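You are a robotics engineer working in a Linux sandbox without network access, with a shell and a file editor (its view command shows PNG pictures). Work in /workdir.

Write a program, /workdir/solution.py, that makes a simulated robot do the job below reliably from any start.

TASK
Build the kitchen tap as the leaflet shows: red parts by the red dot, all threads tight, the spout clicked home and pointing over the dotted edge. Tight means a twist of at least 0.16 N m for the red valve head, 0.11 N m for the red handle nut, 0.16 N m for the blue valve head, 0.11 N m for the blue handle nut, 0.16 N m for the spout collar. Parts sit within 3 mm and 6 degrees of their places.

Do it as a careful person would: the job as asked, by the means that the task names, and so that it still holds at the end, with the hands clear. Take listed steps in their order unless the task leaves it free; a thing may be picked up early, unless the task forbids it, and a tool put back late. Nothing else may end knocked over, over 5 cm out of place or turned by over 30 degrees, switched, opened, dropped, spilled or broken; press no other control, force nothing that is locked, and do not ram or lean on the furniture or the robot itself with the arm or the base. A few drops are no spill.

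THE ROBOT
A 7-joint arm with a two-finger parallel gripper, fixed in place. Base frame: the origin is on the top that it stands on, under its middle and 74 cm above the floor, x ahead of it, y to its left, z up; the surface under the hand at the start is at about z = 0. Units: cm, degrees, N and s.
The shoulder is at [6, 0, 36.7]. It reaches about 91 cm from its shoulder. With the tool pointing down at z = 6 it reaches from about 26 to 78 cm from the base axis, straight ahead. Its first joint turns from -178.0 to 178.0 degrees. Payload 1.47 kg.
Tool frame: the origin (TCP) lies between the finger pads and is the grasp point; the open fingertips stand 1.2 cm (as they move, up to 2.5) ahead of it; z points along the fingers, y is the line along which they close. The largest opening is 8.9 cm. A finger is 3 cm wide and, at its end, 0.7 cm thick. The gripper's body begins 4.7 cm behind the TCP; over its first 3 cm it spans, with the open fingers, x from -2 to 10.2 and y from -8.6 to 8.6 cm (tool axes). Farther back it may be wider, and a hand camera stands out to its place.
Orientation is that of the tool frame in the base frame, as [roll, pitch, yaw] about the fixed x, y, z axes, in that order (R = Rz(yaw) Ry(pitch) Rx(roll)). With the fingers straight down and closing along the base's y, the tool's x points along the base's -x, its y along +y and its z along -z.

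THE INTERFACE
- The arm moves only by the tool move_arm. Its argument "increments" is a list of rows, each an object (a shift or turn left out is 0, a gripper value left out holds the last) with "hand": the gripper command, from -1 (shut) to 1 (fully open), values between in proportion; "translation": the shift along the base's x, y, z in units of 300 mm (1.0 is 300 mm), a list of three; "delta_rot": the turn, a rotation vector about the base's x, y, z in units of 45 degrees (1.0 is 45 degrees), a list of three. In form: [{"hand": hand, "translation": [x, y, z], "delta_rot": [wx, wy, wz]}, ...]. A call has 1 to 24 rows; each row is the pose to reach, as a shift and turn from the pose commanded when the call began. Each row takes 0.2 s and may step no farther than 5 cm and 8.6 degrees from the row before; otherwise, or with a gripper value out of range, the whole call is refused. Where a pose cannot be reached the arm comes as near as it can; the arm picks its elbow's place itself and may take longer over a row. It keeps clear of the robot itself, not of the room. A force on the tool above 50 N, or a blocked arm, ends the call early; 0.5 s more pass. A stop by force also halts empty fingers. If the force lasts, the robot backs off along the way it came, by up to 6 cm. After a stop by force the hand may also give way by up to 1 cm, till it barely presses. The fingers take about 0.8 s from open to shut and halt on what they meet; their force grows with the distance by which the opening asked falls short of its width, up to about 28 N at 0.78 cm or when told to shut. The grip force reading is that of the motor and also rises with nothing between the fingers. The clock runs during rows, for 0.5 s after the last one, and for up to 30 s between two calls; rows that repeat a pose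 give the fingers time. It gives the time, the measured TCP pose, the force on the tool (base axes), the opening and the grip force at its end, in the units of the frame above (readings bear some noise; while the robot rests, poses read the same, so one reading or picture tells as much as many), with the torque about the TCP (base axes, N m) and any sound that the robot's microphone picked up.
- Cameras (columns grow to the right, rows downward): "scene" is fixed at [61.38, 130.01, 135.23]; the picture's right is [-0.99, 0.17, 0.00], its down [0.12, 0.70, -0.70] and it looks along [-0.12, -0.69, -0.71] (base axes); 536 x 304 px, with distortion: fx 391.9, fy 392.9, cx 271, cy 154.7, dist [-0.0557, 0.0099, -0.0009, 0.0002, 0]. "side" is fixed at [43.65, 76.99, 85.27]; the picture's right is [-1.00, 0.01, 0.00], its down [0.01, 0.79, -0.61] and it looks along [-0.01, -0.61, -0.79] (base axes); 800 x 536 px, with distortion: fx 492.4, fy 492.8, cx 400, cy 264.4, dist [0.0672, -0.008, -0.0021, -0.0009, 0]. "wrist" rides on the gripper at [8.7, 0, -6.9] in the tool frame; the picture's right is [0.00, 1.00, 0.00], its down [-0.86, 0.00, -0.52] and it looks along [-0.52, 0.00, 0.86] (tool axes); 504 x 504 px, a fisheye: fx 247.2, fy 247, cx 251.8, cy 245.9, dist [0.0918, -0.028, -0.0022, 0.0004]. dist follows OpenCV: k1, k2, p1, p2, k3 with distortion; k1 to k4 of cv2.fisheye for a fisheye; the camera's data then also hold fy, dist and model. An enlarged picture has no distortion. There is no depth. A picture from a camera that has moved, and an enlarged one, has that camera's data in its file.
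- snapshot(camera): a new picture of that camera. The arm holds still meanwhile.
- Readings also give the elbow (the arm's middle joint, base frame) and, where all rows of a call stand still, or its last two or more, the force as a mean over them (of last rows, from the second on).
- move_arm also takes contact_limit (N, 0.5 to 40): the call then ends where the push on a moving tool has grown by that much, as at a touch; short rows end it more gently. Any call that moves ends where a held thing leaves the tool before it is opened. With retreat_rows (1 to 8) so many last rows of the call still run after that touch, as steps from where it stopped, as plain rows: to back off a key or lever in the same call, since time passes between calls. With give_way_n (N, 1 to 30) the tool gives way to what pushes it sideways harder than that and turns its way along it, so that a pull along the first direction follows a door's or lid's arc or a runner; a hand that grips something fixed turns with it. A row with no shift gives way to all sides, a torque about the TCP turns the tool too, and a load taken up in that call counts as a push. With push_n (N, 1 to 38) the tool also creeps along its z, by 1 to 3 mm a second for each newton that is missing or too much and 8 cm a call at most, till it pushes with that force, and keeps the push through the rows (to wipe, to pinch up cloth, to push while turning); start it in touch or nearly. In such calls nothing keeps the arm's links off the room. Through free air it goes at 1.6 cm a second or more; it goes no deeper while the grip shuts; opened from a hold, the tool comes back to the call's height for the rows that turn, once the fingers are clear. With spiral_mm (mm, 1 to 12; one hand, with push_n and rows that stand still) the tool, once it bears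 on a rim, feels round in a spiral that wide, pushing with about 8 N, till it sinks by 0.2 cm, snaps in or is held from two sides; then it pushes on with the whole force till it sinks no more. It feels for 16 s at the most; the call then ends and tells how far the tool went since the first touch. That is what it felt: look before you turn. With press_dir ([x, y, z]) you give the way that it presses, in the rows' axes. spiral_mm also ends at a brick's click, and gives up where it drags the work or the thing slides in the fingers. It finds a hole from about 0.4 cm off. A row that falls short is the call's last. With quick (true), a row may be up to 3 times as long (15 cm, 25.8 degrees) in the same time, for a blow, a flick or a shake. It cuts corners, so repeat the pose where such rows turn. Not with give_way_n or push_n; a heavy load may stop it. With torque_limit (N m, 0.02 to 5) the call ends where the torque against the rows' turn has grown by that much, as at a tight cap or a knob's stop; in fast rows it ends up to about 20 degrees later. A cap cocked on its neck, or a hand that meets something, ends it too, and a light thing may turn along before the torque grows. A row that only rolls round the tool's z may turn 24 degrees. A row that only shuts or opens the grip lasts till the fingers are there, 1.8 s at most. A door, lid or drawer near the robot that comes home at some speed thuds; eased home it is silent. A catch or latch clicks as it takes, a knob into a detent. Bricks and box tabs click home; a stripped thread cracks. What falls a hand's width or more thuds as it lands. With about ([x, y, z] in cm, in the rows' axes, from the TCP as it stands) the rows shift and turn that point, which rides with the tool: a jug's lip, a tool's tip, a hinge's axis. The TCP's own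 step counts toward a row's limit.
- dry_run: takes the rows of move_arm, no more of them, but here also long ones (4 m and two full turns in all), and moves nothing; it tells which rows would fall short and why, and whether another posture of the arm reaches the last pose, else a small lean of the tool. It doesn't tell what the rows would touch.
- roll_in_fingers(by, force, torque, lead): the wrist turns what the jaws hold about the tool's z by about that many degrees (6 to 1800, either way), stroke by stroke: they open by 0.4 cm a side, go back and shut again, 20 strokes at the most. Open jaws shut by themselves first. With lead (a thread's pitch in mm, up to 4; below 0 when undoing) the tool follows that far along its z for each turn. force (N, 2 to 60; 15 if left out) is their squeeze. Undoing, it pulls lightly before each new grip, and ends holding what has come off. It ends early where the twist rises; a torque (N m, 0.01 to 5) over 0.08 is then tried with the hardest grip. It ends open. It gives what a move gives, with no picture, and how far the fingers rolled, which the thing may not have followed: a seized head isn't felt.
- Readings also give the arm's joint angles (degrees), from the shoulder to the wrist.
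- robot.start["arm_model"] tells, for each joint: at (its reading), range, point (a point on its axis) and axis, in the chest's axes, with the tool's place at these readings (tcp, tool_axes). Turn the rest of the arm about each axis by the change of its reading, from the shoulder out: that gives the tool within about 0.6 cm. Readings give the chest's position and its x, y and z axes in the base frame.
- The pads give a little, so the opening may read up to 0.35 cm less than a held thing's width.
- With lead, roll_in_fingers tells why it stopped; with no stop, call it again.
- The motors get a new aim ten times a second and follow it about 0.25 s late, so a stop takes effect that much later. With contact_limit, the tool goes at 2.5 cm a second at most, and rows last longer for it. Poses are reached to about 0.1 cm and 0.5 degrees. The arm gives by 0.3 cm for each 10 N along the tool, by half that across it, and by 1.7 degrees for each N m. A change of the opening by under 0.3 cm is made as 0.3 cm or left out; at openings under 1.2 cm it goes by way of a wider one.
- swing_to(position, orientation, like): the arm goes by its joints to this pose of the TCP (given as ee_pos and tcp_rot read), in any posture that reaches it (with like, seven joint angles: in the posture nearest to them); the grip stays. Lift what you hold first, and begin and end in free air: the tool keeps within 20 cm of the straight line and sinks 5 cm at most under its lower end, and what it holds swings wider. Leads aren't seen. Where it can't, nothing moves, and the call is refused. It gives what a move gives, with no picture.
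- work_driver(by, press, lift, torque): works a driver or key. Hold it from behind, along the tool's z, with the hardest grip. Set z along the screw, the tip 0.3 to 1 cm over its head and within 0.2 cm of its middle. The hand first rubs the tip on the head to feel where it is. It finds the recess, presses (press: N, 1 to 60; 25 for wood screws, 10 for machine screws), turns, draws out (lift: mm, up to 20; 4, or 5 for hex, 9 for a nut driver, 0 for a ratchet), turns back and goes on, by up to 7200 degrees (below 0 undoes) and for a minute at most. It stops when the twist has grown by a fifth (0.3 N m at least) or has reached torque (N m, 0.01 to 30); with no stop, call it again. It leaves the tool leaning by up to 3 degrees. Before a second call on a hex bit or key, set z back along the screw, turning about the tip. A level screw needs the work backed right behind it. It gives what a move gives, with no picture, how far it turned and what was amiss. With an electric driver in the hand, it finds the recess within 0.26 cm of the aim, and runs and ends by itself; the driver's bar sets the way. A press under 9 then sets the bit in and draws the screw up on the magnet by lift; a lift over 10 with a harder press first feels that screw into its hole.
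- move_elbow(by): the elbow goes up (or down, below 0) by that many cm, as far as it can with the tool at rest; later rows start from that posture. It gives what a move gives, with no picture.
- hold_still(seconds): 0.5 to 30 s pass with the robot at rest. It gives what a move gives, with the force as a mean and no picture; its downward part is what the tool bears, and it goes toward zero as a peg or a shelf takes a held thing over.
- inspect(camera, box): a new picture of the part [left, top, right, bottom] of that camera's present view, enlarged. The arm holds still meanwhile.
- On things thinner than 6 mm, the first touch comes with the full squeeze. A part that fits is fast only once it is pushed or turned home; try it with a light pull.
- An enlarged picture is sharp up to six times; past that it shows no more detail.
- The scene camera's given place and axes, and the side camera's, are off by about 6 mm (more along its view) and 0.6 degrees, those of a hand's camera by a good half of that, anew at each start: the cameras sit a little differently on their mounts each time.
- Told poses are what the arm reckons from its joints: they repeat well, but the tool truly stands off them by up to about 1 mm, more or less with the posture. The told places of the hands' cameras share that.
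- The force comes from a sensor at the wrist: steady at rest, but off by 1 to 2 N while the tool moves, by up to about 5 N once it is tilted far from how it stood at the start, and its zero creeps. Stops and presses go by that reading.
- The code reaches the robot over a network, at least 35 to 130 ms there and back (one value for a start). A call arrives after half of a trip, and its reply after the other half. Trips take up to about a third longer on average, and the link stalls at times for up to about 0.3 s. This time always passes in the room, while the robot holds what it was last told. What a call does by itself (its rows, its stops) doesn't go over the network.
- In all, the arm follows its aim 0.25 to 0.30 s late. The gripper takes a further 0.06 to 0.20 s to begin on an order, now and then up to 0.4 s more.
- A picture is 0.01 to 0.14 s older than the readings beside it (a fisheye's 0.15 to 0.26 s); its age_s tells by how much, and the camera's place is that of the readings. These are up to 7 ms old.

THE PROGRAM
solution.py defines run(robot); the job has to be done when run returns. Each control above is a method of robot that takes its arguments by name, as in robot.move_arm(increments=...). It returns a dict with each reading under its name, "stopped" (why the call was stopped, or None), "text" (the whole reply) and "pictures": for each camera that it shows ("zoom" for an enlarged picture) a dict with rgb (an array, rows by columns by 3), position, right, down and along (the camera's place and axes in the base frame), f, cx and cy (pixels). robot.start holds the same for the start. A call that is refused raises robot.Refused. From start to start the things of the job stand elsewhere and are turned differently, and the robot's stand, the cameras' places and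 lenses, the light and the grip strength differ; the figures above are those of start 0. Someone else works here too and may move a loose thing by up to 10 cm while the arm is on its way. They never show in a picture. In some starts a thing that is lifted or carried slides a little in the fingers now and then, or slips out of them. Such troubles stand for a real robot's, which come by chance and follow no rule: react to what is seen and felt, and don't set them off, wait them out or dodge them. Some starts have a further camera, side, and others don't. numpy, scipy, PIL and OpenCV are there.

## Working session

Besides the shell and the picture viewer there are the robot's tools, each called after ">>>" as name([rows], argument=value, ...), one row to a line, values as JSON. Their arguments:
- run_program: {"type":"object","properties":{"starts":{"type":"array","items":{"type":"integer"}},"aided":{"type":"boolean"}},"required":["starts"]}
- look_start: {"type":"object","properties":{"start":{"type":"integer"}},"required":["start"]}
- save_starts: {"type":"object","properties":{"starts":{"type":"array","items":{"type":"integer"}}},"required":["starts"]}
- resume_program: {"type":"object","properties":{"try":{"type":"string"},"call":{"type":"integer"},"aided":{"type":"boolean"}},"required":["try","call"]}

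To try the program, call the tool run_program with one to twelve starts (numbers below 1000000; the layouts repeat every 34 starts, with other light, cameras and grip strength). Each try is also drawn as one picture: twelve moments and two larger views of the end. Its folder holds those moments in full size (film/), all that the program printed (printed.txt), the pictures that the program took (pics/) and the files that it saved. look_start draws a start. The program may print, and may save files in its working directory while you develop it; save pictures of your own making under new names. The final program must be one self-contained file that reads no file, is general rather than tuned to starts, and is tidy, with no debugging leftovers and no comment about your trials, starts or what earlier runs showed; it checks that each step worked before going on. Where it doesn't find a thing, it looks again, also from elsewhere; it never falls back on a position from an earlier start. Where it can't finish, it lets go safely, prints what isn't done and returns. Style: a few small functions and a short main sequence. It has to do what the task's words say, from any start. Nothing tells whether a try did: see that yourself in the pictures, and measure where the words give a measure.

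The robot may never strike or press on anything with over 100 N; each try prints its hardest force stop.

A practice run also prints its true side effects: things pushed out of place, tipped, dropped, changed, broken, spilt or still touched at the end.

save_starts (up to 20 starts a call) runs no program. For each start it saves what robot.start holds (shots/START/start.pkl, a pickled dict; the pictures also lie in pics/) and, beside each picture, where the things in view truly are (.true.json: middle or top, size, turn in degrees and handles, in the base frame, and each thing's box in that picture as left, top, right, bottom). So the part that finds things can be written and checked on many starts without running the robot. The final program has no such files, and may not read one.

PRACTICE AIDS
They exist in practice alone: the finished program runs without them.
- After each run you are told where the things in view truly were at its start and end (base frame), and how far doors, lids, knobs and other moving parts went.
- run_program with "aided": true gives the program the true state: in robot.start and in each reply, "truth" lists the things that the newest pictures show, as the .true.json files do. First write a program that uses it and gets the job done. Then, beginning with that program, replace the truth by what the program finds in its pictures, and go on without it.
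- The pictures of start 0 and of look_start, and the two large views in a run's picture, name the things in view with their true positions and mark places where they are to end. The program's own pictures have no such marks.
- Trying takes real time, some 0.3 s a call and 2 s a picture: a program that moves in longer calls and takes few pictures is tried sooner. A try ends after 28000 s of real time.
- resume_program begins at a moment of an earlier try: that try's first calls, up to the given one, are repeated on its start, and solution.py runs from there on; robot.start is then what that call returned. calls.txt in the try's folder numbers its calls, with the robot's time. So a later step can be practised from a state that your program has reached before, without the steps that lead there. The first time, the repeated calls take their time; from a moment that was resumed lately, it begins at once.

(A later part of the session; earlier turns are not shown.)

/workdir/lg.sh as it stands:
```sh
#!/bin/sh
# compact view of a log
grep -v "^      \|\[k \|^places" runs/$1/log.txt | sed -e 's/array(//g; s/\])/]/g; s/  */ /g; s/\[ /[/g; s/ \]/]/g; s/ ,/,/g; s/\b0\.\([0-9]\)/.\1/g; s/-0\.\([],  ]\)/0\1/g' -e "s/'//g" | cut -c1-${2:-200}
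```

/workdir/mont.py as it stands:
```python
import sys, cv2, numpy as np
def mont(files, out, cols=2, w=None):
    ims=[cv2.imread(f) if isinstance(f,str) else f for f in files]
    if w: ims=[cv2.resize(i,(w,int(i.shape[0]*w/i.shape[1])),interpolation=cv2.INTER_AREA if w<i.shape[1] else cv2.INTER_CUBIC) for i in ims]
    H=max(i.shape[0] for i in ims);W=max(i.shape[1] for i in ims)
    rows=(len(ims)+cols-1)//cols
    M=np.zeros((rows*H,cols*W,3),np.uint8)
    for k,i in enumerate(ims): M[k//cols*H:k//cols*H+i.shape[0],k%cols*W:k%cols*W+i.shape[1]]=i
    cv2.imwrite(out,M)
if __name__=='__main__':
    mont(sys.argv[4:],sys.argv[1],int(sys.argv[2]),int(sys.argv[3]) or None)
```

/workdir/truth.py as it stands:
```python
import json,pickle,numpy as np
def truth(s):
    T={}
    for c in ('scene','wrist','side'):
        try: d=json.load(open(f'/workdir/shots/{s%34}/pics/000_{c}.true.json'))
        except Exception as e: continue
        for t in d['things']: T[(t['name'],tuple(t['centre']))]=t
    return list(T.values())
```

```bash
cd /workdir && cat src/p8*; cat dev.py dbg.py
```

```text
# ---------------------------------------------------------------- handling a part

PECKS = np.vstack([np.zeros(3), *(turn(Z, np.arange(count) * 360 / count)[:, :3, 0] * radius
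                                  for radius, count in ((0.07, 6), (0.15, 10), (0.24, 14)))])


def foot_of(thing):
    return place_of(thing.pose) + axis_of(thing.pose) * SHAPES[thing.name].foot


def held_foot(arm):
    return carry(arm.pose, foot_of(arm.held)[None])[0]


def take(arm, bench, thing, views, plan):
    """Has a last look at the thing, and grips it."""
    shape = SHAPES[thing.name]
    arm.travel(backed(thing.pose @ plan.hold, 5), bench.obstacles(), plan.way)
    last = arm.look(place_of(thing.pose), 4)
    before = thing.pose  #D
    thing.pose, _ = fit(shape, thing.pose, [*views, last, last], (0.15, 0.08, 0.05), (0.3, 0.3, 0.02, 0.2, 0.2, 2))
    say('  last look', place_of(thing.pose), 'moved', place_of(thing.pose - before), agreement(last, shape, thing.pose), 'hold', place_of(plan.hold), 'tool', polar(thing.pose @ plan.hold), plan.onto_tap)  #D
    keep([last], thing, 'last')  #D
    if thing.name != "spout" and agreement(last, shape, thing.pose) < 0.1:
        raise Trouble(f"the {thing.name} is no longer where it was")
    grip(arm, thing, plan)
    bench.loose.remove(thing)
    arm.go(lifted(thing, arm.aim), 0.5)


def grip(arm, thing, plan):
    """Feels its way in and shuts. For a thin gasket the fingers go on till they touch what it lies on."""
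    kind, goal = thing.kind, thing.pose @ plan.hold
    deepest = backed(goal, -0.2 * (thing.name == "gasket"))
    if arm.feel_to(deepest):
        arm.trim(deepest)
    elif place_of(inverse(arm.pose) @ goal)[2] > 0.35:
        raise Trouble(f"the fingers met something on their way to the {thing.name}")
    else:
        say('  touched short by', place_of(inverse(arm.pose) @ goal), arm.force)  #D
        arm.go(shift(Z * 0.05) @ arm.aim)
    in_tool = inverse(arm.pose) @ thing.pose
    arm.set_opening(kind.pinch)
    say('  gripped', arm.opening, arm.reply['grasp_force'], 'off', place_of(in_tool - inverse(plan.hold)), 'F', arm.force)  #D
    if not (arm.is_holding() and 0.7 * kind.width - 0.2 < arm.opening < kind.width + 0.4):
        raise Trouble(f"the fingers did not close on the {thing.name}")
    arm.held = Thing(thing.name, shift(-Y * in_tool[1, 3]) @ in_tool)


def look_at_held(arm):
    """Measures how the part sits between the fingers, where it may have slid or swung."""
    held, shape = arm.held, SHAPES[arm.held.name]
    if not arm.is_holding():
        raise Trouble(f"the {held.name} has slipped out")
    view = arm.look(held_foot(arm), 6) if held.name == "spout" else arm.look(place_of(arm.pose @ held.pose), 4)
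    view.pose = inverse(arm.pose) @ view.pose
    if held.name == "spout":
        pose, score = spout_in_hand(view, held.pose)
        say('  spout in hand', foot_of(Thing('spout', pose)) - foot_of(held), score)  #D
        held.pose = pose if score > 0.2 else held.pose
        keep([view], held, 'held')  #D
        if score <= 0.2:
            raise Trouble("the spout's foot is not to be seen")
        return
    pose, score = fit(shape, held.pose, [view], (0.12, 0.08, 0.05), (0.03, 0.02, 0.1, 0.3, 1, 0.3))
    swings = np.array([turned(held.pose, Y * angle) for angle in range(-30, 31, 3)])
    slides = grid(np.arange(-0.6, 0.61, 0.1), [0], np.arange(-1, 1.51, 0.1))
    slid, slid_score = max((fit(shape, guess, [view], (0.12, 0.08, 0.05), (0.5, 0.02, 0.5, 0.5, 5, 0.5))
                            for guess, _ in search(shape, swings, slides, [view])), key=lambda result: result[1])
    say('  in hand', *[(place_of(p - held.pose), turn_between(held.pose, p).round(), round(s, 2)) for p, s in ((pose, score), (slid, slid_score))], 'SLID' * int(slid_score > 1.15 * score + 0.04))  #D
    held.pose, held.score = (slid, slid_score) if slid_score > 1.15 * score + 0.04 else (pose, score)
    keep([view], held, 'held')  #D


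def bring(arm, bench, pose):
    """Carries the held part to this pose."""
    arm.travel(pose @ inverse(arm.held.pose), bench.obstacles())
    look_at_held(arm)
    arm.go(pose @ inverse(arm.held.pose), 1)
    arm.trim(pose @ inverse(arm.held.pose))


def let_go(arm, width):
    arm.set_opening(width + PLAY)
    arm.held = None
    arm.go(backed(arm.aim, 6.5), 1.5)


def set_down(arm, bench, plan):
    name, kind = arm.held.name, arm.held.kind
    bring(arm, bench, shift(Z * 1.5) @ plan.goal)
    arm.feel_to(shift(-Z * 2.5) @ arm.aim)
    pose = arm.pose @ arm.held.pose
    say('  set down', place_of(pose - plan.goal), 'at', local(bench.tap, place_of(pose)), tilt_of(pose))  #D
    let_go(arm, kind.width)
    bench.loose.append(Thing(name, pose if tilt_of(pose) > 60 else aligned(pose, Z)))


def put_aside(arm, bench):
    """Sets down what the hand holds, wherever there is room; the spout goes back into its block."""
    if arm.held.name == "spout":
        insert(arm, bench, bench.holder, SPOUT_IN_BLOCK)
        let_go(arm, SPOUT_IN_BLOCK.width)
        return bench.loose.append(Thing("spout", bench.holder))
    thing = Thing(arm.held.name, arm.pose @ arm.held.pose)
    options = [(inverse(arm.held.pose), 0, 0)]
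    plan = first_feasible(arm, bench, thing, plans_to_stand(bench, thing, options))
    if plan is None:
        raise Lost(f"there is no room to set the {thing.name} down")
    set_down(arm, bench, plan)


# ---------------------------------------------------------------- fitting a part to the tap

def lower(arm, point, target, force=8):
    """Takes a point of the tool down to the target in short steps, giving way to the side where it is pushed.

    Gives the height at which the point arrives, or at which it presses with the force.
    """
    rest = arm.force
    for _ in range(80):
        push, error = arm.force - rest, target - carry(arm.pose, point[None])[0]
        say('     ', error, push) if norm(push) > 2 else 0  #D
        if push[2] > 0.75 * force or error[2] > -0.03 or (arm.held and not arm.is_holding()):
            break
        aside = np.clip(error, -0.1, 0.1) * 0.7 if norm(push[:2]) < 1.2 else push * 0.015
        arm.follow([shift(aside * FLAT + Z * max(error[2], -0.03 * min(force - push[2], 8))) @ arm.aim])
    return target[2] - error[2]


def insert(arm, bench, goal, kind):
    """Lowers the held part onto its socket, feeling round for the way where it is stopped. Gives its height.

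    A gasket has too little play to be fitted once it has slid, and it swings where it is stopped.
    """
    name, gripped = arm.held.name, arm.held.pose
    seat = foot_of(Thing(name, goal))
    bring(arm, bench, above(kind) @ goal)
    if name == "gasket" and norm(place_of(arm.held.pose - gripped)) > 0.2:
        raise Trouble("the gasket has slid in the fingers")
    for peck in PECKS[:7] if name == "gasket" else PECKS:
        arm.go(shift((seat + peck - held_foot(arm)) * FLAT) @ arm.aim)
        height = lower(arm, foot_of(arm.held), seat + peck - Z * 0.05)
        say('  peck', peck[:2], 'height', height, 'off', (held_foot(arm) - seat)[:2], 'F', arm.force)  #D
        if height < kind.caught or not arm.is_holding():
            return height
        arm.go(shift(Z * 0.6) @ arm.aim)
        if name in ("gasket", "spout") and height > kind.entry - 0.7:
            bring(arm, bench, above(kind) @ goal)
    arm.go(shift(Z * (kind.entry + 1.2 - held_foot(arm)[2])) @ arm.aim, 0.5)
    raise Trouble(f"the {name} does not go on")


def over_socket(arm, socket, height):
    """The tool pointing down over the socket, turned as it is now."""
    pose = aligned(arm.aim, -Z)
    pose[:3, 3] = place_of(socket) + Z * height
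    return pose


def feel_height(arm, socket, name, at_most):
    """The height of the part on the socket, by a touch on its top; a part that sits high is pressed down."""
    kind = KINDS[name]
    opening, top = kind.probe
    reach = top + fingertip(opening)
    start = over_socket(arm, socket, at_most + reach + 0.8)
    arm.go(shift(Z * max(0, start[2, 3] - arm.aim[2, 3])) @ arm.aim)
    arm.go(over_socket(arm, socket, max(start[2, 3], arm.aim[2, 3])))
    arm.set_opening(opening)
    arm.go(start)
    arm.trim(start)
    arm.feel_to(over_socket(arm, socket, kind.seat + reach - 0.8))
    height = arm.pose[2, 3] - reach
    say('  felt', name, height, 'off', (place_of(arm.pose) - place_of(socket))[:2], 'open', arm.opening)  #D
    if height > kind.seat + 0.15 and not kind.twist:
        height = lower(arm, np.zeros(3), place_of(socket) + Z * (kind.seat + reach - 0.1), 12) - reach
        say('  pressed', height)  #D
    arm.go(shift(Z * (at_most + 1.5 - height)) @ arm.aim)
    return height


def screw_down(arm, socket, name):
    """Turns a part that rests on its thread till it is tight; tells whether it became so."""
    kind = KINDS[name]
    arm.set_opening(kind.width + 0.8)
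    arm.held = None
    centred = over_socket(arm, socket, arm.pose[2, 3])
    arm.go(centred)
    arm.trim(centred)
    for _ in range(3):
        arm.note(arm.robot.roll_in_fingers(by=1080, torque=kind.twist, lead=kind.lead))
        arm.aim, arm.asked = arm.pose, arm.opening
        say('  rolled', arm.pose[2, 3] - centred[2, 3], arm.opening, arm.force, arm.reply['joint angles'][2::4], extra(arm.reply))  #D
        if arm.reply["stopped"]:
            break
    tight = "rose to the torque" in (arm.reply["stopped"] or "")
    let_go(arm, kind.width)
    arm.unwind()
    return tight


def push_spout_home(arm):
    """Pushes the spout till it clicks; tells whether it then withstands a light pull."""
    for _ in range(30):
        arm.follow([shift(-Z * 0.2) @ arm.aim])
        say('  push', held_foot(arm), arm.force, extra(arm.reply)) if arm.force[2] > 12 else 0  #D
        if "heard" in arm.reply["text"] or arm.force[2] > 36:
            break
    pressed = arm.pose[2, 3]
    while arm.force[2] > -5 and arm.pose[2, 3] < pressed + 0.4 and arm.aim[2, 3] < pressed + 1:
        arm.follow([shift(Z * 0.15 + arm.force * FLAT * 0.01) @ arm.aim])
    say('  pulled', arm.pose[2, 3] - pressed, arm.force)  #D
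    return arm.pose[2, 3] < pressed + 0.4


def fit_spout(arm, bench, plan):
    for _ in range(3):
        insert(arm, bench, plan.goal, KINDS["spout"])
        if not arm.is_holding():
            break
        if push_spout_home(arm):
            return let_go(arm, KINDS["spout"].width)
        print("The spout is not home yet")
        arm.go(shift(Z * (KINDS["spout"].entry + 1.2 - held_foot(arm)[2])) @ arm.aim, 0.5)
    raise Trouble("the spout does not go home")


def put_on(arm, bench, plan, socket):
    """Puts the held part on its socket and lets go. Gives how high it may sit, and whether it is tight if need be."""
    name, kind = arm.held.name, arm.held.kind
    try:
        height = insert(arm, bench, plan.goal, kind)
    except Trouble:
        if arm.is_holding() or norm(place_of(arm.pose - socket)[:2]) > 4:
            raise
        print(f"The {name} has slipped out over its socket")
        height = kind.entry
    if kind.twist and arm.is_holding():
        return height, screw_down(arm, socket, name)
    let_go(arm, kind.width)
    return height, not kind.twist


def fit_held(arm, bench, plan, side):
    """Fits the held part to its socket, and takes it anew as long as it is felt to sit too high."""
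    name, kind, socket = arm.held.name, arm.held.kind, bench.socket(side)
    for _ in range(3):
        height, firm = put_on(arm, bench, plan, socket)
        height = feel_height(arm, socket, name, height)
        if kind.seat - 0.22 < height < kind.seat + 0.3 and firm:
            return
        bench.strays.add(name)
        if height <= kind.seat - 0.22:
            survey(arm, bench)
            raise Trouble(f"the {name} has come off the tap")
        thing = Thing(name, shift(Z * (height - kind.seat)) @ plan.goal)
        bench.loose.append(thing)
        if name == "gasket":
            raise Trouble("the gasket sits askew")
        print(f"The {name} is not home yet")
        arm.set_opening(kind.width + PLAY)
        arm.go(backed(thing.pose @ plan.hold, 6.5))
        grip(arm, thing, plan)
        bench.loose.remove(thing)
        arm.go(shift(Z * max(kind.entry + 1.2 - height, 0)) @ arm.aim, 0.5, contact_limit=10)
    raise Trouble(f"the {name} does not go home")


def free_hand(arm, bench):
    """Empties the hand and takes it clear, after a step that failed."""
    if arm.held and arm.is_holding():
        return put_aside(arm, bench)
    slipped, arm.held = arm.held, None
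    arm.set_opening(min(arm.opening + PLAY, WIDEST))
    if arm.pose[2, 3] < 20:
        arm.go(backed(arm.aim, 5), 1.5)
    if slipped:
        print(f"The {slipped.name} has slipped out")
        bench.strays.add(slipped.name)
        survey(arm, bench)


def make_room(arm, bench, thing):
    """Has a close look at the nearest other part, and moves it away if that did not help before."""
    apart = {other: norm(place_of(other.pose - thing.pose)) for other in bench.loose if other.name != "spout"}
    near = [other for other in apart if other is not thing and apart[other] < 9]
    if not near:
        raise Trouble(f"the hand does not get at the {thing.name}")
    other = min(near, key=lambda other: apart[other] + other.failures)
    views = examine(arm, bench, other)
    plan = plan_for(arm, bench, other) if other in bench.loose and thing.failures > 1 else None
    if plan:
        take(arm, bench, other, views, plan)
        set_down(arm, bench, plan)


def fit_part(arm, bench, name, side):
    """Finds a part, stands it up if need be, and fits it."""
    troubled = False
    for _ in range(16):
        try:
            if troubled:
                free_hand(arm, bench)
            troubled = False
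            thing, views = find(arm, bench, name)
            plan = plan_for(arm, bench, thing, side)
            if plan is None:
                say('TROUBLE', 'no room')  #D
                make_room(arm, bench, thing)
                continue
            import dev  #D
            if plan.onto_tap and dev.dry(len(bench.fitted)): return bench.fitted.append(Thing(name, shift(-Z * 50)))  #D
            take(arm, bench, thing, views, plan)
            if not plan.onto_tap:
                set_down(arm, bench, plan)
                continue
            if name == "spout":
                fit_spout(arm, bench, plan)
            else:
                fit_held(arm, bench, plan, side)
            return bench.fitted.append(Thing(name, bench.seat(name, side)))
        except Lost:
            raise
        except (Trouble, arm.robot.Refused) as trouble:
            print("Trying again:", trouble)
            say('TROUBLE', trouble, arm.reply['joint angles'])  #D
            troubled = True
    raise Lost(f"the {name} could not be fitted")


def aim_spout(arm, bench):
    """Looks where the fitted spout points, and swivels it by its bow till that is over the dotted edge."""
    spout, seat = bench.fitted[-1], bench.seat("spout", MIDDLE)
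    for _ in range(4):
        views = close_views(arm, bench, spout)
        seen = spout_at(place_of(seat), 0.3, views)
        error = wrap(heading(seen.pose[:3, 0]) - heading(seat[:3, 0]))
        say('  spout points', error, place_of(seen.pose - seat), tilt_of(seen.pose), seen.score)  #D
        keep(views, seen)  #D
        if seen.score < 0.2:
            continue
        if abs(error) < 2.5:
            return
        spout.pose = seat @ turn(Z, error)
        holds = shift([5, 0, 6.7]) @ turn(Z, [0, 180]) @ DOWN
        hold = holds[effort(seat @ holds).argmin()]
        arm.set_opening(spout.kind.width + 2)
        arm.travel(backed(spout.pose @ hold, 5), bench.obstacles())
        if arm.feel_to(spout.pose @ hold):
            arm.set_opening(spout.kind.width + 0.1)
            arm.follow(seat @ turn(Z, np.linspace(error, 0, int(abs(error) / 2) + 2)) @ hold, contact_limit=15)
        let_go(arm, spout.kind.width)
    raise Lost("the spout is not seen to point over the dotted edge")


# ---------------------------------------------------------------- the job

def withdraw(arm, bench):
    """Leaves the hand empty and high above the table."""
    try:
        if arm.held and arm.is_holding():
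            put_aside(arm, bench)
    except (Trouble, arm.robot.Refused):
        arm.feel_to(shift(-Z * arm.pose[2, 3]) @ arm.aim)
    try:
        if arm.pose[2, 3] < 22:
            let_go(arm, arm.opening)
        arm.rise(HANDY, polar(arm.aim)[1], 0, bench.obstacles() if bench else STAND)
    except (Trouble, arm.robot.Refused) as trouble:
        print("The hand is not quite clear:", trouble)


def run(robot):
    import dev; dev.add_picture(robot)  #D
    arm, bench = Arm(robot), None
    bench = dev.resume(arm, globals())  #D
    try:
        if bench: return dev.go_on(arm, bench, globals())  #D
        bench = Bench(find_tap(arm))
        survey(arm, bench)
        return dev.go_on(arm, bench, globals())  #D
        for name, side in LEAFLET:
            fit_part(arm, bench, name, side)
        aim_spout(arm, bench)
        print("The tap is built.")
    except (Trouble, robot.Refused) as trouble:
        left = [f"{name} {SIDES[side]}" for name, side in LEAFLET[len(bench.fitted) if bench else 0:]]
        print(f"Cannot finish: {trouble}. Not done: {', '.join(left) or 'pointing the spout'}.")
    withdraw(arm, bench)
"resuming a development run from a saved state"
import os,glob,pickle,re,numpy as np
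def add_picture(robot):
    if robot.start['clock']>0.5:
        pics=robot.snapshot(camera='wrist')['pictures']; r=dict(robot.start); r['pictures']=pics; robot.start=r
def resume(arm,G):
    clock=arm.robot.start['clock']
    if clock<0.5: return None
    start=re.search(r'start(\d+)',os.getcwd()).group(1)
    files=sorted(glob.glob(f'/workdir/runs/*_start{start}/st/{clock:07.1f}.pkl'))
    d=pickle.load(open(files[-1],'rb'))
    arm.mount,arm.aim,arm.asked=d['mount'],d['aim'],d['asked']
    b=G['Bench'](d['bench']['tap']); b.__dict__.update(d['bench'])
    for k in('loose','fitted','doubtful'): setattr(b,k,[G['Thing'](**t) for t in d['bench'].get(k,[])])
    return b
def skip(k):
    import json
    start=re.search(r'start(\d+)',os.getcwd()).group(1)
    return k in json.load(open('/workdir/skip.json')).get(start,[])
def dry(k):
    import json
    start=re.search(r'start(\d+)',os.getcwd()).group(1)
    return k in json.load(open('/workdir/skip.json')).get('dry'+start,[])
def drops(arm,bench,G):
    "practice of the recovery: lets go of chosen parts on the way"
    import json
    from dbg import say
    start=re.search(r'start(\d+)',os.getcwd()).group(1)
    todo=json.load(open('/workdir/skip.json')).get('drop'+start,[]); rng=np.random.default_rng(int(start)); follow=arm.follow
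    def f(poses,**k):
        todo_k=[t for t in todo if t[0]==len(bench.fitted)]
        if arm.held and todo_k and len(poses)>7 and not k and np.linalg.norm(poses[-1][:2,3]-arm.aim[:2,3])>5:
            todo.remove(todo_k[0]); d=np.linalg.norm(poses[:,:2,3]-poses[-1][:2,3],axis=1); n=int(np.argmin(abs(d-todo_k[0][1])))
            follow(poses[:n+1]); todo_k[0][1]<2.5 and follow([G['shift'](G['turn'](G['Z'],rng.uniform(0,360))[:3,0]*todo_k[0][1])@arm.aim]*3); a=arm.asked; say('DROP',arm.held.name,G['local'](bench.tap,(arm.pose@arm.held.pose)[:3,3]))
            arm.asked=arm.held.kind.width+1; follow([arm.aim]); arm.asked=a; follow([arm.aim]*4); arm.settle()
            return False
        return follow(poses,**k)
    arm.follow=f
def go_on(arm,bench,G):
    from dbg import state
    drops(arm,bench,G)
    try:
        for name, side in G['LEAFLET'][len(bench.fitted):]:
            state(arm, bench, f'{name} {side}')
            if skip(len(bench.fitted)): bench.fitted.append(G['Thing'](name, G['shift'](-G['Z'] * 50))); continue
            G['fit_part'](arm, bench, name, side)
        state(arm, bench, 'aim')
        if bench.fitted[-1].pose[2,3]>0: G['aim_spout'](arm,bench)
        state(arm, bench, 'end')
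    except RuntimeError as e: return print(e)
    print('BUILT'); G['withdraw'](arm,bench)
"development logging; lines that use it are stripped from the final program"
import re,os,sys,time,pickle,numpy as np,cv2
np.set_printoptions(precision=2,suppress=True,linewidth=250,legacy='1.25')
LIVE='/runs/' in os.getcwd(); T0=time.time(); clock=[0]; count=[0]
LIMIT=[float(v) for v in open('/workdir/limit.txt').read().split()]; troubles=[0]
def say(*x):
    x=[round(float(v),2) if isinstance(v,(float,np.floating)) else v for v in x]
    if LIVE:
        with open('log.txt','a') as f: print(*x,file=f)
        if x[0]=='TROUBLE': troubles[0]+=1
        if time.time()-T0>LIMIT[0] or troubles[0]>=LIMIT[1]: raise RuntimeError('dev limit')
    elif os.environ.get('SAY'): print(*x)
def extra(r): return ' '.join(l for l in r['text'].split('\n') if not re.match(r'(clock|ee_pos|tcp_rot|force|torque|opening|grasp_force|joint|elbow|chest|mean|stopped in)',l))[:200]
def draw(view,shape,pose,size=300):
    im=(255*(view.rgb[...,::-1]/255.)**.8).astype(np.uint8); k=size/im.shape[1]; im=cv2.resize(im,(size,size),interpolation=cv2.INTER_AREA)
    p=shape.outline((view.eye-pose[:3,3])@pose[:3,:3])[0]
    for u in (view.project(p[::3]@pose[:3,:3].T+pose[:3,3])+.5)*k-.5:
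        if abs(u).max()<3000: cv2.circle(im,(int(u[0]*16),int(u[1]*16)),9,(0,255,0),-1,cv2.LINE_AA,4)
    return im
def keep(views,thing,tag=''):
    if not LIVE: return
    SH=sys._getframe(1).f_globals['SHAPES']; os.makedirs('k',exist_ok=True)
    for v in views:
        im=draw(v,SH[thing.name],thing.pose); cv2.putText(im,f'{count[0]} {tag} {thing.name} {thing.score:.2f}',(2,12),0,.45,(0,0,255)); cv2.imwrite(f'k/{count[0]:03d}.jpg',im)
        pickle.dump(dict(name=thing.name,pose=thing.pose,tag=tag,v=dict(pose=v.pose,f=v.f,centre=v.centre,pixel=v.pixel,jpg=cv2.imencode('.png',v.rgb)[1],clear=np.packbits(v.clear))),open(f'k/{count[0]:03d}.pkl','wb')); count[0]+=1
    say('   [k',count[0]-1,']')
def keep_views(views,bench):
    if LIVE: pickle.dump((bench.tap,[dict(pose=v.pose,f=v.f,centre=v.centre,pixel=v.pixel,jpg=cv2.imencode('.png',v.rgb)[1],clear=np.packbits(v.clear)) for v in views]),open(f'survey{bench.surveys}.pkl','wb'))
def state(arm,bench,tag):
    "what a resumed run needs"
    say('==',tag,'clock',arm.reply['clock'],'real',int(time.time()-T0))
    if LIVE:
        os.makedirs('st',exist_ok=True); d=dict(bench.__dict__); d.pop('guesses',0)
        for k in('loose','fitted','doubtful'): d[k]=[t.__dict__ for t in d[k]]
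        pickle.dump(dict(bench=d,mount=arm.mount,aim=arm.aim,asked=arm.asked,clock=arm.reply['clock']),open(f"st/{arm.reply['clock']:07.1f}.pkl",'wb'))
```

```bash
cd /workdir && ./lg.sh 019_start38 220 | head -90; cat runs/019_start38/printed.txt | tail
```

```text
 dry [41.1, -19.7, 7.9, 141.9, 3.1, 57.7, -133.2] [38. 0. 38. 0 0. 0.] row 24 (row 24: the arm would meet the robots body; short by .4 cm and 114.0 degrees; another posture of the arm reaches the last pose)
 dry [41.1, -19.7, 7.9, 141.9, 3.1, 57.7, -133.2] [38. 0. 38. 0 0. 0.] row 24 (row 24: the arm would meet the robots body; short by .4 cm and 114.0 degrees; another posture of the arm reaches the last pose)
 swing from [41.1, -19.7, 7.9, 141.9, 3.1, 57.7, -133.2]
 swung to [-2.5, -19.1, 2.1, 127.5, .9, 71.4, -.9] None
tap seen .48
tap [32.11 20.04 0] 90.03 .67
 swing from [59.4, 32.8, 47.0, 73.1, -23.7, 84.0, 13.1]
 swung to [89.7, 25.6, 1.7, 74.2, -.7, 80.3, .6] None
 swing from [40.4, -36.8, -29.1, 136.3, -17.6, 77.4, 17.3]
 swung to [2.9, -31.0, .1, 136.8, -.1, 74.4, -.1] None
 swing from [-28.4, -21.5, -28.8, 126.6, -10.6, 72.6, 9.7]
 swung to [-59.9, -18.6, -1.8, 127.1, -.4, 71.4, .5] None
sheets [([25.9, -11.49], .58), ([-7.99, -34.78], .09), ([-9.95, -70.71], -.0)]
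spout .48
== rosette -1 clock 89.2 real 325
== rosette 0 clock 89.2 real 325
== rosette 1 clock 89.2 real 325
== plunger -1 clock 89.2 real 325
== plunger 1 clock 89.2 real 325
== gasket -1 clock 89.2 real 325
== gasket 0 clock 89.2 real 325
== gasket 1 clock 89.2 real 325
== collar 0 clock 89.2 real 325
 examined collar [-36.81 14.71 2.1] [(collar, .47, 2, .13), (collar, .2, 14, .38), (handle, .2, 4, .16), (rosette, .13, 9, .3)]
 bedded 2.61 [-.05 -.02 .03] .47 .57
 last look [17.42 -16.69 2.17] moved [.01 0 0] .5 hold [0. -.3 2.01] tool [20.47 -56.09 4.18 21.22 31.6 -33.99] False
 gripped 3.67 27.9 off [-.05 -.05 .03] F [.1 -.2 .2]
 in hand ([-.02, .04, .1], [0., 0., 0], .45) ([-.07, .03, .15], [0., 0, 0], .48) 
 set down [.04 .01 -.01] at [-38.6 12.66 2.13] .06
 examined collar [-38.6 12.66 2.13] [(collar, .64, 0, .13), (shroud, .25, 16, 2.98)]
 bedded .37 [0 0 0] .64 .64
 last look [19.35 -18.65 2.13] moved [0 -.01 -.03] .34 hold [-.08 -.29 2.01] tool [23.12 -54.95 4.14 29. 24.32 -50.07] False
 gripped 3.67 27.6 off [-.01 -.08 -.02] F [.3 -.4 0.]
 in hand ([-.02, .05, .05], [0., 0, 0], .47) ([-.14, .02, .17], [0., -1., 0], .5) 
 set down [.01 .04 -.02] at [-38.58 12.7 2.12] .29
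 examined collar [-38.58 12.7 2.12] [(collar, .6, 0, .08), (collar, .26, 17, .49), (shroud, .24, 24, 3.05), (shroud, .26, 13, 2.87)]
 bedded .45 [0 0. 0] .6 .59
 last look [19.37 -18.56 2.16] moved [0. 0 0.] .56 hold [-.08 -.29 2.01] tool [23.06 -54.81 4.17 29.16 24.28 -50.2] False
 gripped 3.67 27.9 off [0. .01 .03] F [-.3 -.5 -.2]
 in hand ([-.05, .06, .02], [0, 0., 0.], .43) ([-.18, .03, .14], [0., 0, 0], .48) 
 set down [-.01 .05 0.] at [-38.57 12.71 2.14] .48
 examined collar [-38.57 12.71 2.14] [(collar, .65, 0, .07), (collar, .26, 16, .27), (shroud, .2, 19, 2.75)]
 bedded .34 [-.01 0. 0] .65 .64
 last look [19.4 -18.56 2.14] moved [-.01 0 -.06] .56 hold [-.08 -.29 2.01] tool [23.08 -54.72 4.15 29.06 24.15 -50.3] False
 gripped 3.67 28.3 off [.01 -.04 .02] F [-.4 -.1 .1]
 in hand ([-.02, .04, .03], [0, 0., 0.], .55) ([-.09, -.01, .25], [0., 5., 0], .53) 
 set down [-.05 -.05 0] at [-38.67 12.75 2.13] .05
 examined collar [-38.67 12.75 2.13] [(collar, .63, 0, .08), (collar, .26, 19, .47), (shroud, .26, 19, 2.75), (shroud, .25, 19, 2.74)]
 bedded .35 [0 0. 0] .63 .63
 last look [19.33 -18.6 2.15] moved [0. 0 -.02] .56 hold [-.08 -.29 2.01] tool [23.07 -54.94 4.16 29.08 24.33 -50.05] False
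 gripped 3.67 28.0 off [-.01 .02 -.01] F [0. -.2 -.1]
 in hand ([-.03, .03, .1], [0., 0, 0], .44) ([-.09, .02, .16], [0., 0, 0], .49) 
 set down [.03 .05 -.06] at [-38.56 12.67 2.08] .07
 examined collar [-38.56 12.67 2.08] [(collar, .63, 0, .14), (collar, .29, 16, .28), (shroud, .24, 17, 3.1), (rosette, .11, 13, .62)]
 bedded .43 [-.01 0 0] .63 .63
 last look [19.39 -18.6 2.14] moved [0 0 -.05] .45 hold [-.08 -.29 2.01] tool [23.11 -54.8 4.15 29.03 24.36 -50.27] False
 gripped 3.67 28.3 off [-.05 0. -.01] F [0. -.3 -.1]
 in hand ([.01, .05, .1], [0., 0., 0], .51) ([.03, -.02, .28], [0., 6., 0], .47) 
 set down [-.07 -.03 .01] at [-38.65 12.77 2.14] .3
 examined collar [-38.65 12.77 2.14] [(collar, .63, 0, .03), (collar, .26, 15, .26), (shroud, .24, 15, 2.69), (shroud, .26, 20, 2.74)]
 bedded .2 [0 0. 0] .63 .63
 last look [19.32 -18.64 2.11] moved [0 -.01 -.05] .57 hold [-.08 -.29 2.01] tool [23.1 -55.01 4.12 29. 24.28 -49.98] False
 gripped 3.67 27.4 off [0. .03 0] F [-.2 -.4 0.]
 in hand ([-.06, .04, .03], [0, 0., 0.], .34) ([-.05, .01, .21], [0., 6., 0], .45) SLID
 set down [.06 .09 -.14] at [-38.52 12.64 1.99] .26
 examined collar [-38.52 12.64 1.99] [(collar, .59, 0, .23), (collar, .22, 17, .64), (shroud, .25, 15, 3.29)]
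 bedded .32 [0 0 0] .59 .59
 last look [19.39 -18.6 2.17] moved [0. 0 -.01] .57 hold [-.08 -.29 2.01] tool [23.11 -54.8 4.18 29.12 24.26 -50.21] False
 gripped 3.67 27.5 off [.02 -.02 .06] F [-.1 -.5 .6]
 in hand ([-.03, .04, -.02], [0, 0., 0.], .54) ([-.1, -.01, .2], [0., 5., 0], .55) 
 set down [0. .03 -.01] at [-38.59 12.7 2.13] .43
 examined collar [-38.59 12.7 2.13] [(collar, .63, 0, .06), (collar, .28, 16, .29), (shroud, .27, 23, 2.85)]
 bedded .56 [0 -.01 0] .63 .64
 last look [19.39 -18.53 2.16] moved [0. 0 0.] .6 hold [-.08 -.29 2.01] tool [23.05 -54.72 4.17 29.17 24.24 -50.28] False
 gripped 3.67 27.6 off [-.03 .01 0] F [.3 .1 -.6]
 in hand ([-.01, .03, .06], [0, 0., 0.], .53) ([-.02, -.03, .26], [0., 6., 0], .49) 
 set down [-.01 -.04 0] at [-38.66 12.71 2.13] .32
 examined collar [-38.66 12.71 2.13] [(collar, .66, 0, .08), (collar, .25, 16, .26), (shroud, .25, 11, 3.07), (shroud, .26, 16, 2.67)]
 bedded .46 [-.01 0. 0] .66 .65
 last look [19.36 -18.61 2.16] moved [0 -.01 -.03] .42 hold [-.08 -.29 2.01] tool [23.09 -54.89 4.17 29.04 24.2 -50.11] False
 gripped 3.67 28.1 off [.02 .01 -.01] F [.3 -.8 -.6]
 in hand ([-.04, .07, .06], [0., 0., 0], .56) ([-.21, .04, .23], [0., 0, 0], .49) 
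 set down [.06 .06 -.1] at [-38.55 12.64 2.04] .17
 examined collar [-38.55 12.64 2.04] [(collar, .63, 0, .11), (collar, .19, 19, .36)]
 bedded .21 [0 0 0] .63 .64
 last look [19.47 -18.52 2.13] moved [0. 0 -.01] .57 hold [-.08 -.29 2.01] tool [23.09 -54.53 4.14 29.24 24.1 -50.46] False
 gripped 3.67 27.8 off [-.03 .04 -.03] F [.3 -.6 -.8]
 in hand ([-.03, .04, -.02], [0, 0., 0.], .6) ([-.07, -.02, .21], [0., 6., 0], .52) 
 set down [0 .02 .02] at [-38.6 12.71 2.16] .3
 examined collar [-38.6 12.71 2.16] [(collar, .66, 0, .09), (collar, .21, 14, .35)]
Cannot finish: the collar could not be fitted. Not done: collar in the middle, blue head by the blue dot, red head by the red dot, shroud by the blue dot, shroud by the red dot, handle by the blue dot, handle by the red dot, blue nut by the blue dot, red nut by the red dot, spout in the middle.
```

```bash
cd /workdir && ./lg.sh 019_start44 220 | grep -v peck | head -90
```

```text
 dry [77.7, -24.2, 6.1, 135.2, 2.7, 68.9, -97.7] [38. 0. 38. 0 0. 0.] row 24 (row 24: the arm would meet the robots body; short by .6 cm and 114.0 degrees; another posture of the arm reaches the last pose)
 dry [77.7, -24.2, 6.1, 135.2, 2.7, 68.9, -97.7] [38. 0. 38. 0 0. 0.] row 24 (row 24: the arm would meet the robots body; short by .6 cm and 114.0 degrees; another posture of the arm reaches the last pose)
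 swing from [77.7, -24.2, 6.1, 135.2, 2.7, 68.9, -97.7]
 swung to [.3, -18.9, -.3, 127.3, -.1, 71.7, .2] None
tap seen .13
tap seen .49
tap [32.19 30.05 0] 89.75 .62
 swing from [61.0, 31.5, 43.1, 73.5, -20.9, 83.0, 11.6]
 swung to [89.1, 25.4, 1.9, 74.4, -.7, 80.2, .6] None
 swing from [31.8, -39.1, -33.6, 136.1, -20.8, 78.6, 20.6]
 swung to [-11.5, -31.3, -.4, 136.9, -.2, 74.1, .2] None
 swing from [-45.3, -35.1, -26.1, 136.2, -15.0, 76.9, 14.8]
 swung to [-76.2, -31.2, -1.7, 136.8, -1.0, 74.4, .9] None
sheets [([27.13, -9.2], .57), ([-13.85, -34.7], .08), ([17.95, -66.23], .08)]
spout .29
 swing from [-125.6, -38.6, -33.0, 136.1, -20.2, 78.6, -4.6]
 swung to [-163.6, -31.2, -4.0, 136.9, -2.2, 74.2, -22.7] None
 swing from [-102.8, -36.4, 28.4, 136.2, 16.7, 77.3, -41.5]
 swung to [-64.7, -31.1, -1.4, 137.0, -.9, 74.1, -24.1] None
 swing from [-26.3, -35.5, 26.1, 136.4, 15.2, 76.7, -40.2]
 swung to [7.1, -31.3, -.1, 137.0, -.1, 74.2, -25.0] None
 swing from [36.9, -12.9, 32.1, 119.5, 7.3, 71.8, -31.0]
 swung to [70.2, -11.0, 1.8, 120.0, .5, 71.2, -25.2] None
spout .37
== rosette -1 clock 139.9 real 329
== rosette 0 clock 139.9 real 329
== rosette 1 clock 139.9 real 329
== plunger -1 clock 139.9 real 329
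== plunger 1 clock 139.9 real 329
== gasket -1 clock 139.9 real 329
== gasket 0 clock 139.9 real 329
== gasket 1 clock 139.9 real 329
== collar 0 clock 139.9 real 329
 examined collar [-43.38 -6.65 1.64] [(collar, .55, 22, .1), (collar, .54, 22, .11), (rosette, .15, 33, .26)]
 bedded 22.59 [-.05 -.02 -.64] .55 .15
 last look [38.61 -13.32 1.57] moved [0 .01 .02] .57 hold [.26 0. 1.76] tool [36.08 -21.64 3.09 -6.03 14.87 22.46] False
 gripped 3.56 28.3 off [0 .04 .05] F [.2 -.3 .1]
 in hand ([.06, 0., -.06], [1., -1., 0.], .65) ([.09, 0., -.08], [1., 0, 0.], .66) 
 set down [.03 -.01 .05] at [-33.01 -2.28 2.18] .11
 examined collar [-33.01 -2.28 2.18] [(collar, .56, 0, .08), (rosette, .13, 14, 1.38), (rosette, .13, 18, 1.16)]
 bedded .62 [-.01 0 0] .56 .57
 last look [34.29 -2.91 2.16] moved [0. -.01 0.] .61 hold [0. 0. 1.71] tool [28.44 -5.87 3.87 .09 -.17 -24.09] True
 gripped 3.56 28.2 off [-.04 -.05 .07] F [.8 -.2 -.3]
 in hand ([.01, -.09, -.02], [0, 0, 0], .59) ([.01, -.09, -.01], [0, 0, 0], .6) 
 rolled -.52 5.41 [.5 -.1 -.2] [-25.8, 171.4] fingers rolled: 1080.0 strokes: 7
 rolled -.65 5.41 [.6 -.6 -.1] [-16.4, 111.0] fingers rolled: 140.0 strokes: 3 stopped: the twist at the wrist rose to the torque asked for
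 felt collar 7.43 off [0 0.] open .0
== blue head -1 clock 366.6 real 567
== red head 1 clock 366.6 real 567
== shroud -1 clock 366.6 real 567
== shroud 1 clock 366.6 real 567
== handle -1 clock 366.6 real 567
== handle 1 clock 366.6 real 567
== blue nut -1 clock 366.6 real 567
 examined blue nut [-31.12 14.94 2.03] [(blue nut, .45, 1, .08), (blue nut, .27, 17, .09)]
 bedded 1.99 [0. .01 -.02] .45 .44
 last look [17.18 -1.06 2.03] moved [.01 0 .01] .41 hold [.04 0. 2.27] tool [11.3 -5.35 4.29 -3.04 30.64 5.29] False
 gripped 2.28 28.0 off [-.01 0 -.03] F [.7 -.1 .3]
 in hand ([.04, .01, -.01], [0, 1., 0.], .54) ([.09, .01, -.07], [0, 1., 0.], .55) 
 set down [.13 -.09 .65] at [-30.02 .56 2.64] .78
 examined blue nut [-30.02 .56 2.64] [(blue nut, .47, 1, .59), (blue nut, .23, 27, .44)]
 bedded 1.3 [-.01 -.01 -.03] .47 .47
== red nut 1 clock 426.7 real 634
== spout 0 clock 426.7 real 634
 examined spout [-41.35 -1.13 14.69] [(spout, .34, 2, .35)]
 last look [32.96 -11.65 14.71] moved [.01 -.05 .01] .03 hold [2.13 0 5.28] tool [27.23 -25.2 19.91 -7.4 17.41 23.51] True
 gripped 1.72 28.1 off [.05 -.03 -.01] F [.5 -.2 .6]
 spout in hand [-.05 .09 .03] .19
TROUBLE the spouts foot is not to be seen [26.5, -1.7, 16.5, 123.8, 15.4, 74.7, 36.9]
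 spout in hand [.53 .05 -.32] .37
 spout in hand [0 0 0.] .38
 spout in hand [0. .05 0] .37
 spout in hand [0 -.05 0.] .41
 spout in hand [.03 .05 -.02] .4
 spout in hand [-.03 0 .02] .4
 spout in hand [0 -.05 0.] .41
 spout in hand [.03 0 -.02] .43
 spout in hand [.03 0 -.02] .4
 spout in hand [-.03 0 .02] .35
 spout in hand [.23 .09 -.15] .36
 spout in hand [-.21 -.09 .13] .38
 spout in hand [0 0 0.] .44
 spout in hand [.03 0 -.02] .42
 spout in hand [-.03 .05 .02] .45
 spout in hand [0 0 0.] .46
 spout in hand [-.03 -.05 .02] .43
 spout in hand [.05 .05 -.03] .47
 spout in hand [-.03 -.05 .02] .43
 spout in hand [0. .05 0] .43
 spout in hand [0 0 0.] .43
```

```bash
cd /workdir && grep -n "spout\|peck\|TROUBLE" runs/019_start44/log.txt | sed -n '5,60p' | cut -c1-170; ls runs/019_start44/k | wc -l; grep -n "\[k" runs/019_start44/log.txt | sed -n '1,22p' | tr '\n' ' '; cat dv.py
```

```text
78:== spout 0 clock 426.7 real 634
79:  examined spout [-41.35  -1.13  14.69] [('spout', 0.34, 2, 0.35)]
84:  spout in hand [-0.05  0.09  0.03] 0.19
86:TROUBLE the spout's foot is not to be seen [26.5, -1.7, 16.5, 123.8, 15.4, 74.7, 36.9]
87:  spout in hand [ 0.53  0.05 -0.32] 0.37
91:  peck [0. 0.] height 5.51 off [ 0.07 -0.02] F [-0.1 -0.1  5.3]
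92:  spout in hand [-0. -0.  0.] 0.38
95:  peck [0.07 0.  ] height 5.49 off [0.05 0.01] F [-0.8  0.   5.3]
96:  spout in hand [ 0.    0.05 -0.  ] 0.37
100:  peck [0.04 0.06] height 5.54 off [0.06 0.07] F [-1.2  0.   6.3]
101:  spout in hand [-0.   -0.05  0.  ] 0.41
105:  peck [-0.03  0.06] height 5.51 off [0.01 0.05] F [-0.6  0.2  6. ]
106:  spout in hand [ 0.03  0.05 -0.02] 0.4
110:  peck [-0.07  0.  ] height 5.52 off [-0.05 -0.  ] F [-0.8 -0.1  5.8]
111:  spout in hand [-0.03 -0.    0.02] 0.4
115:  peck [-0.04 -0.06] height 5.5 off [-0.03 -0.06] F [-0.8 -0.1  5.7]
116:  spout in hand [-0.   -0.05  0.  ] 0.41
120:  peck [ 0.04 -0.06] height 5.48 off [ 0.1  -0.09] F [-0.8  0.   6. ]
121:  spout in hand [ 0.03 -0.   -0.02] 0.43
124:  peck [0.15 0.  ] height 5.51 off [0.12 0.03] F [-1.6  0.1  6.9]
125:  spout in hand [ 0.03 -0.   -0.02] 0.4
129:  peck [0.12 0.09] height 5.51 off [0.08 0.06] F [-1.6 -0.2  6.3]
130:  spout in hand [-0.03 -0.    0.02] 0.35
134:  peck [0.05 0.14] height 5.5 off [0.05 0.15] F [-0.8 -0.1  5.7]
135:  spout in hand [ 0.23  0.09 -0.15] 0.36
139:  peck [-0.05  0.14] height 5.55 off [-0.07  0.16] F [-0.5  0.   5.9]
140:  spout in hand [-0.21 -0.09  0.13] 0.38
145:  peck [-0.12  0.09] height 5.51 off [-0.1   0.07] F [-0.6 -0.2  7.9]
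146:  spout in hand [-0. -0.  0.] 0.44
150:  peck [-0.15  0.  ] height 5.5 off [-0.15  0.01] F [-0.6  0.   5.8]
151:  spout in hand [ 0.03 -0.   -0.02] 0.42
155:  peck [-0.12 -0.09] height 5.51 off [-0.11 -0.1 ] F [-0.5  0.2  5.4]
156:  spout in hand [-0.03  0.05  0.02] 0.45
160:  peck [-0.05 -0.14] height 5.5 off [-0.02 -0.19] F [-0.7 -0.9  5.4]
161:  spout in hand [-0. -0.  0.] 0.46
165:  peck [ 0.05 -0.14] height 5.5 off [ 0.08 -0.22] F [-0.6 -0.6  5.6]
166:  spout in hand [-0.03 -0.05  0.02] 0.43
169:  peck [ 0.12 -0.09] height 5.49 off [ 0.19 -0.11] F [-0.4 -0.5  5.4]
170:  spout in hand [ 0.05  0.05 -0.03] 0.47
173:  peck [0.24 0.  ] height 5.5 off [ 0.3 -0. ] F [-0.7 -0.3  7.4]
174:  spout in hand [-0.03 -0.05  0.02] 0.43
177:  peck [0.22 0.1 ] height 5.53 off [0.19 0.11] F [-1.7  0.3  6.2]
178:  spout in hand [ 0.    0.05 -0.  ] 0.43
182:  peck [0.15 0.19] height 5.52 off [0.19 0.13] F [-0.2 -0.3  5.4]
183:  spout in hand [-0. -0.  0.] 0.43
187:  peck [0.05 0.23] height 5.51 off [0.08 0.22] F [0.  0.2 5.4]
188:  spout in hand [-0.03 -0.05  0.02] 0.46
192:  peck [-0.05  0.23] height 5.5 off [-0.02  0.29] F [-0.9  0.7  5.7]
193:  spout in hand [ 0.05  0.05 -0.03] 0.45
197:  peck [-0.15  0.19] height 5.53 off [-0.14  0.24] F [-0.7  0.4  5.5]
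198:  spout in hand [-0.05 -0.05  0.03] 0.43
202:  peck [-0.22  0.1 ] height 5.5 off [-0.17  0.12] F [-0.2  0.1  5.4]
203:  spout in hand [ 0.03 -0.   -0.02] 0.41
207:  peck [-0.24  0.  ] height 5.52 off [-0.26 -0.03] F [-0.7 -0.6  6.1]
208:  spout in hand [ 0.    0.05 -0.  ] 0.41
211:  peck [-0.22 -0.1 ] height 5.5 off [-0.19 -0.15] F [-1.4 -0.8  6. ]
528
36:   [k 1 ] 39:   [k 2 ] 42:   [k 3 ] 45:   [k 5 ] 48:   [k 6 ] 51:   [k 7 ] 66:   [k 9 ] 69:   [k 10 ] 72:   [k 11 ] 75:   [k 13 ] 80:   [k 15 ] 82:   [k 16 ] 85:   [k 17 ] 88:   [k 18 ] 93:   [k 19 ] 97:   [k 20 ] 102:   [k 21 ] 107:   [k 22 ] 112:   [k 23 ] 117:   [k 24 ] 122:   [k 25 ] 126:   [k 26 ] "dev helpers"
import sys,glob,re,pickle,time; sys.path.insert(0,'/workdir')
from tap import *
from mont import mont
from truth import truth
np.set_printoptions(precision=2,suppress=True,linewidth=190)
KIND={'chrome rosette':'rosette','fibre gasket':'gasket','valve plunger':'plunger','chrome shroud':'shroud','cross handle':'handle','red valve head':'red head','blue valve head':'blue head','red handle nut':'red nut','blue handle nut':'blue nut','spout collar':'collar'}
def dataset(s): return pickle.load(open(glob.glob(f'/workdir/runs/00[68]_start{s}/views.pkl')[0],'rb'))
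STARTS=[0,1,2,4,5,7,10,11,13,14,16,18,23,25,27,31]
def mk(v,mount=np.eye(4),z=1.0):
    A=np.array([v['right'],v['down'],v['along']]).T; d=A@[(252-v['cx'])/v['f'],(252-v['cy'])/v['f'],1]
    hand=()
    if 'R' in v:
        P=shift(v['p']); P[:3,:3]=v['R']; b=hand_balls(8.9); b=b[b[:,2]>-7]; hand=np.column_stack([carry(P,b[:,:3]),b[:,3]])
    return View(v,(z-v['position'][2])/d[2],mount,hand)
def overlay(view,items,crop=None,size=400,gamma=.7):
    im=(255*(view.rgb[...,::-1]/255.)**gamma).astype(np.uint8); o=np.zeros(2); k=size/im.shape[1]
    if crop is not None:
        c=view.project(np.array(crop[0],float)); h=crop[1]/local(view.pose,np.array(crop[0],float))[2]*view.f; k=size/(2*h); o=c-h
    im=cv2.warpAffine(im,np.array([[k,0,-o[0]*k],[0,k,-o[1]*k]]),(size,size),flags=cv2.INTER_CUBIC)
    for sh,pose in items:
        sh=SHAPES[sh] if isinstance(sh,str) else sh
        p,_,w=sh.outline(local(pose,view.eye))
        for u in (view.project(carry(pose,p[::2]))-o)*k:
            if abs(u).max()<3000: cv2.circle(im,(int(u[0]*16),int(u[1]*16)),10,(0,255,0),-1,cv2.LINE_AA,4)
    return im
def tpose(t): return shift(t['centre'])@turn(Z,t['yaw'])@turn(Y,t['tilt'])
def mount(s):
    x=np.load(f'/workdir/cal{s}.npy'); return shift(x[:3])@turn(np.degrees(x[3:6]))
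def parfit(make,x0,views,spans,free=None):
    "make(x)->(shape,pose); fits x by edges"
    x=np.array(x0,float); logs=[v.logs() for v in views]
    from scipy.spatial import cKDTree
    for span in spans:
        sh,pose=make(x); J=[];r=[];W=[]
        alt=[make(x+0.02*np.eye(len(x))[k]) for k in range(len(x))]
        for v,L in zip(views,logs):
            p,a,w,o,c=edges_in(v,sh,pose,span)
            if len(p)==0: continue
            cols=[]
            for s2,p2 in alt:
                q=carry(p2,s2.outline(local(p2,v.eye))[0]); d,i=cKDTree(q).query(p)
                cols.append(np.clip(((q[i]-p)*a).sum(1)/0.02,-2,2)*(d<.15))
            J.append(np.array(cols).T); r.append(o); W.append(w*c)
        J=np.vstack(J);r=np.hstack(r);W=np.hstack(W); st=np.zeros(len(x))
        for _ in range(5):
            T=J.T*W/(1+((r-J@st)/(span/3))**2); st=np.linalg.solve(T@J+.02*np.eye(len(x)),T@r)
        x+=st
    return x
def loadpic(f,M=np.eye(4),z=3):
    import json
    j=json.load(open(f[:-4]+'.json')); j['rgb']=cv2.imread(f)[...,::-1].copy(); j['position']=np.array(j['position']); return mk(j,M,z)
def devarm(robot,M):
    if 'wrist' not in (robot.start.get('pictures') or {}):
        r=robot.hold_still(seconds=.5); r['pictures']=robot.snapshot(camera='wrist')['pictures']; robot.start=r
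    a=Arm(robot); a.mount=M; return a
_log=None
def say(*x):
    global _log
    if _log is None: _log=open('log.txt','w')
    print(*x,file=_log,flush=True)
def extra(r): return ' '.join(l for l in r['text'].split('\n') if not re.match(r'(clock|ee_pos|tcp_rot|force|torque|opening|grasp_force|joint|elbow|chest|mean|stopped in)',l))[:300]
def shapefit(make,x0,groups,spans):
    "groups: [(pose,views)], all poses fitted along with the shape's figures"
    from scipy.spatial import cKDTree
    x=np.array(x0,float); poses=[g[0] for g in groups]; n=len(x)
    for span in spans:
        sh=make(x); alt=[make(x+0.01*np.eye(n)[k]) for k in range(n)]; J=[];r=[];W=[]
        for gi,(_,views) in enumerate(groups):
            pose=poses[gi]
            for v in views:
                p,a,w,o,c=edges_in(v,sh,pose,span)
                if len(p)==0: continue
                B=np.zeros((len(p),n+6*len(groups)))
                for k,s2 in enumerate(alt):
                    q=carry(pose,s2.outline(local(pose,v.eye))[0]); d,i=cKDTree(q).query(p); B[:,k]=np.clip(((q[i]-p)*a).sum(1)/0.01,-2,2)*(d<.04)
                B[:,n+6*gi:n+6*gi+6]=np.hstack([a,np.radians(np.cross(p-place_of(pose),a))*10])
                J.append(B); r.append(o); W.append(w*c)
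        J=np.vstack(J);r=np.hstack(r);W=np.hstack(W); st=np.zeros(J.shape[1])
        for _ in range(5):
            T=J.T*W/(1+((r-J@st)/(span/3))**2); st=np.linalg.solve(T@J+.02*np.eye(len(st)),T@r)
        x+=st[:n]; poses=[shift(st[n+6*g:n+6*g+3])@turned(P,10*st[n+6*g+3:n+6*g+6]) for g,P in enumerate(poses)]
    return x,poses
def profile_view(v,P,h,rmax=2,k=130,gamma=.55,shape=None):
    ax=axis_of(P); e=unit(np.cross(ax,v.eye-place_of(P))); foot=place_of(P)-ax*h/2
    hs=np.arange(-.5,h+.5,1/k); rs=np.arange(-rmax,rmax,1/k)
    im=cv2.remap(v.rgb,np.float32(v.project(foot+hs[None,:,None]*ax+rs[:,None,None]*e)),None,1); im=(255*(im[...,::-1]/255.)**gamma).astype(np.uint8).copy()
    for a in np.arange(0,h+.5,.5): cv2.putText(im,f'{a:g}',(int((a+.5)*k)-5,24),0,.4,(0,255,255)); cv2.line(im,(int((a+.5)*k),0),(int((a+.5)*k),10),(0,255,255))
    if shape is not None:
        for s in(-1,1): cv2.polylines(im,[np.int32([((p[1]+h/2+.5)*k,(s*p[0]+rmax)*k) for p in shape.profile])],False,(0,255,0))
    return im
def unpack(d):
    v=View.__new__(View); v.pose,v.f,v.centre,v.pixel=d['pose'],d['f'],d['centre'],d['pixel']; v.rgb=cv2.imdecode(d['jpg'],1)
    v.clear=np.unpackbits(d['clear'])[:v.rgb.shape[0]*v.rgb.shape[1]].reshape(v.rgb.shape[:2]); v.told=v.pose; return v
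def survey_of(run,n=1):
    T,V=pickle.load(open(f'/workdir/runs/{run}/survey{n}.pkl','rb')); return T,[unpack(d) for d in V]
def kept(run,n):
    d=pickle.load(open(f'/workdir/runs/{run}/k/{n:03d}.pkl','rb')); return Thing(d['name'],d['pose']),unpack(d['v'])
def bench_of(run,k=-1):
    d=pickle.load(open(sorted(glob.glob(f'/workdir/runs/{run}/st/*.pkl'))[k],'rb'))['bench']
    b=Bench(d['tap']); b.__dict__.update(d)
    for n in('loose','fitted','doubtful'): setattr(b,n,[Thing(**t) for t in d.get(n,[])])
    return b
```

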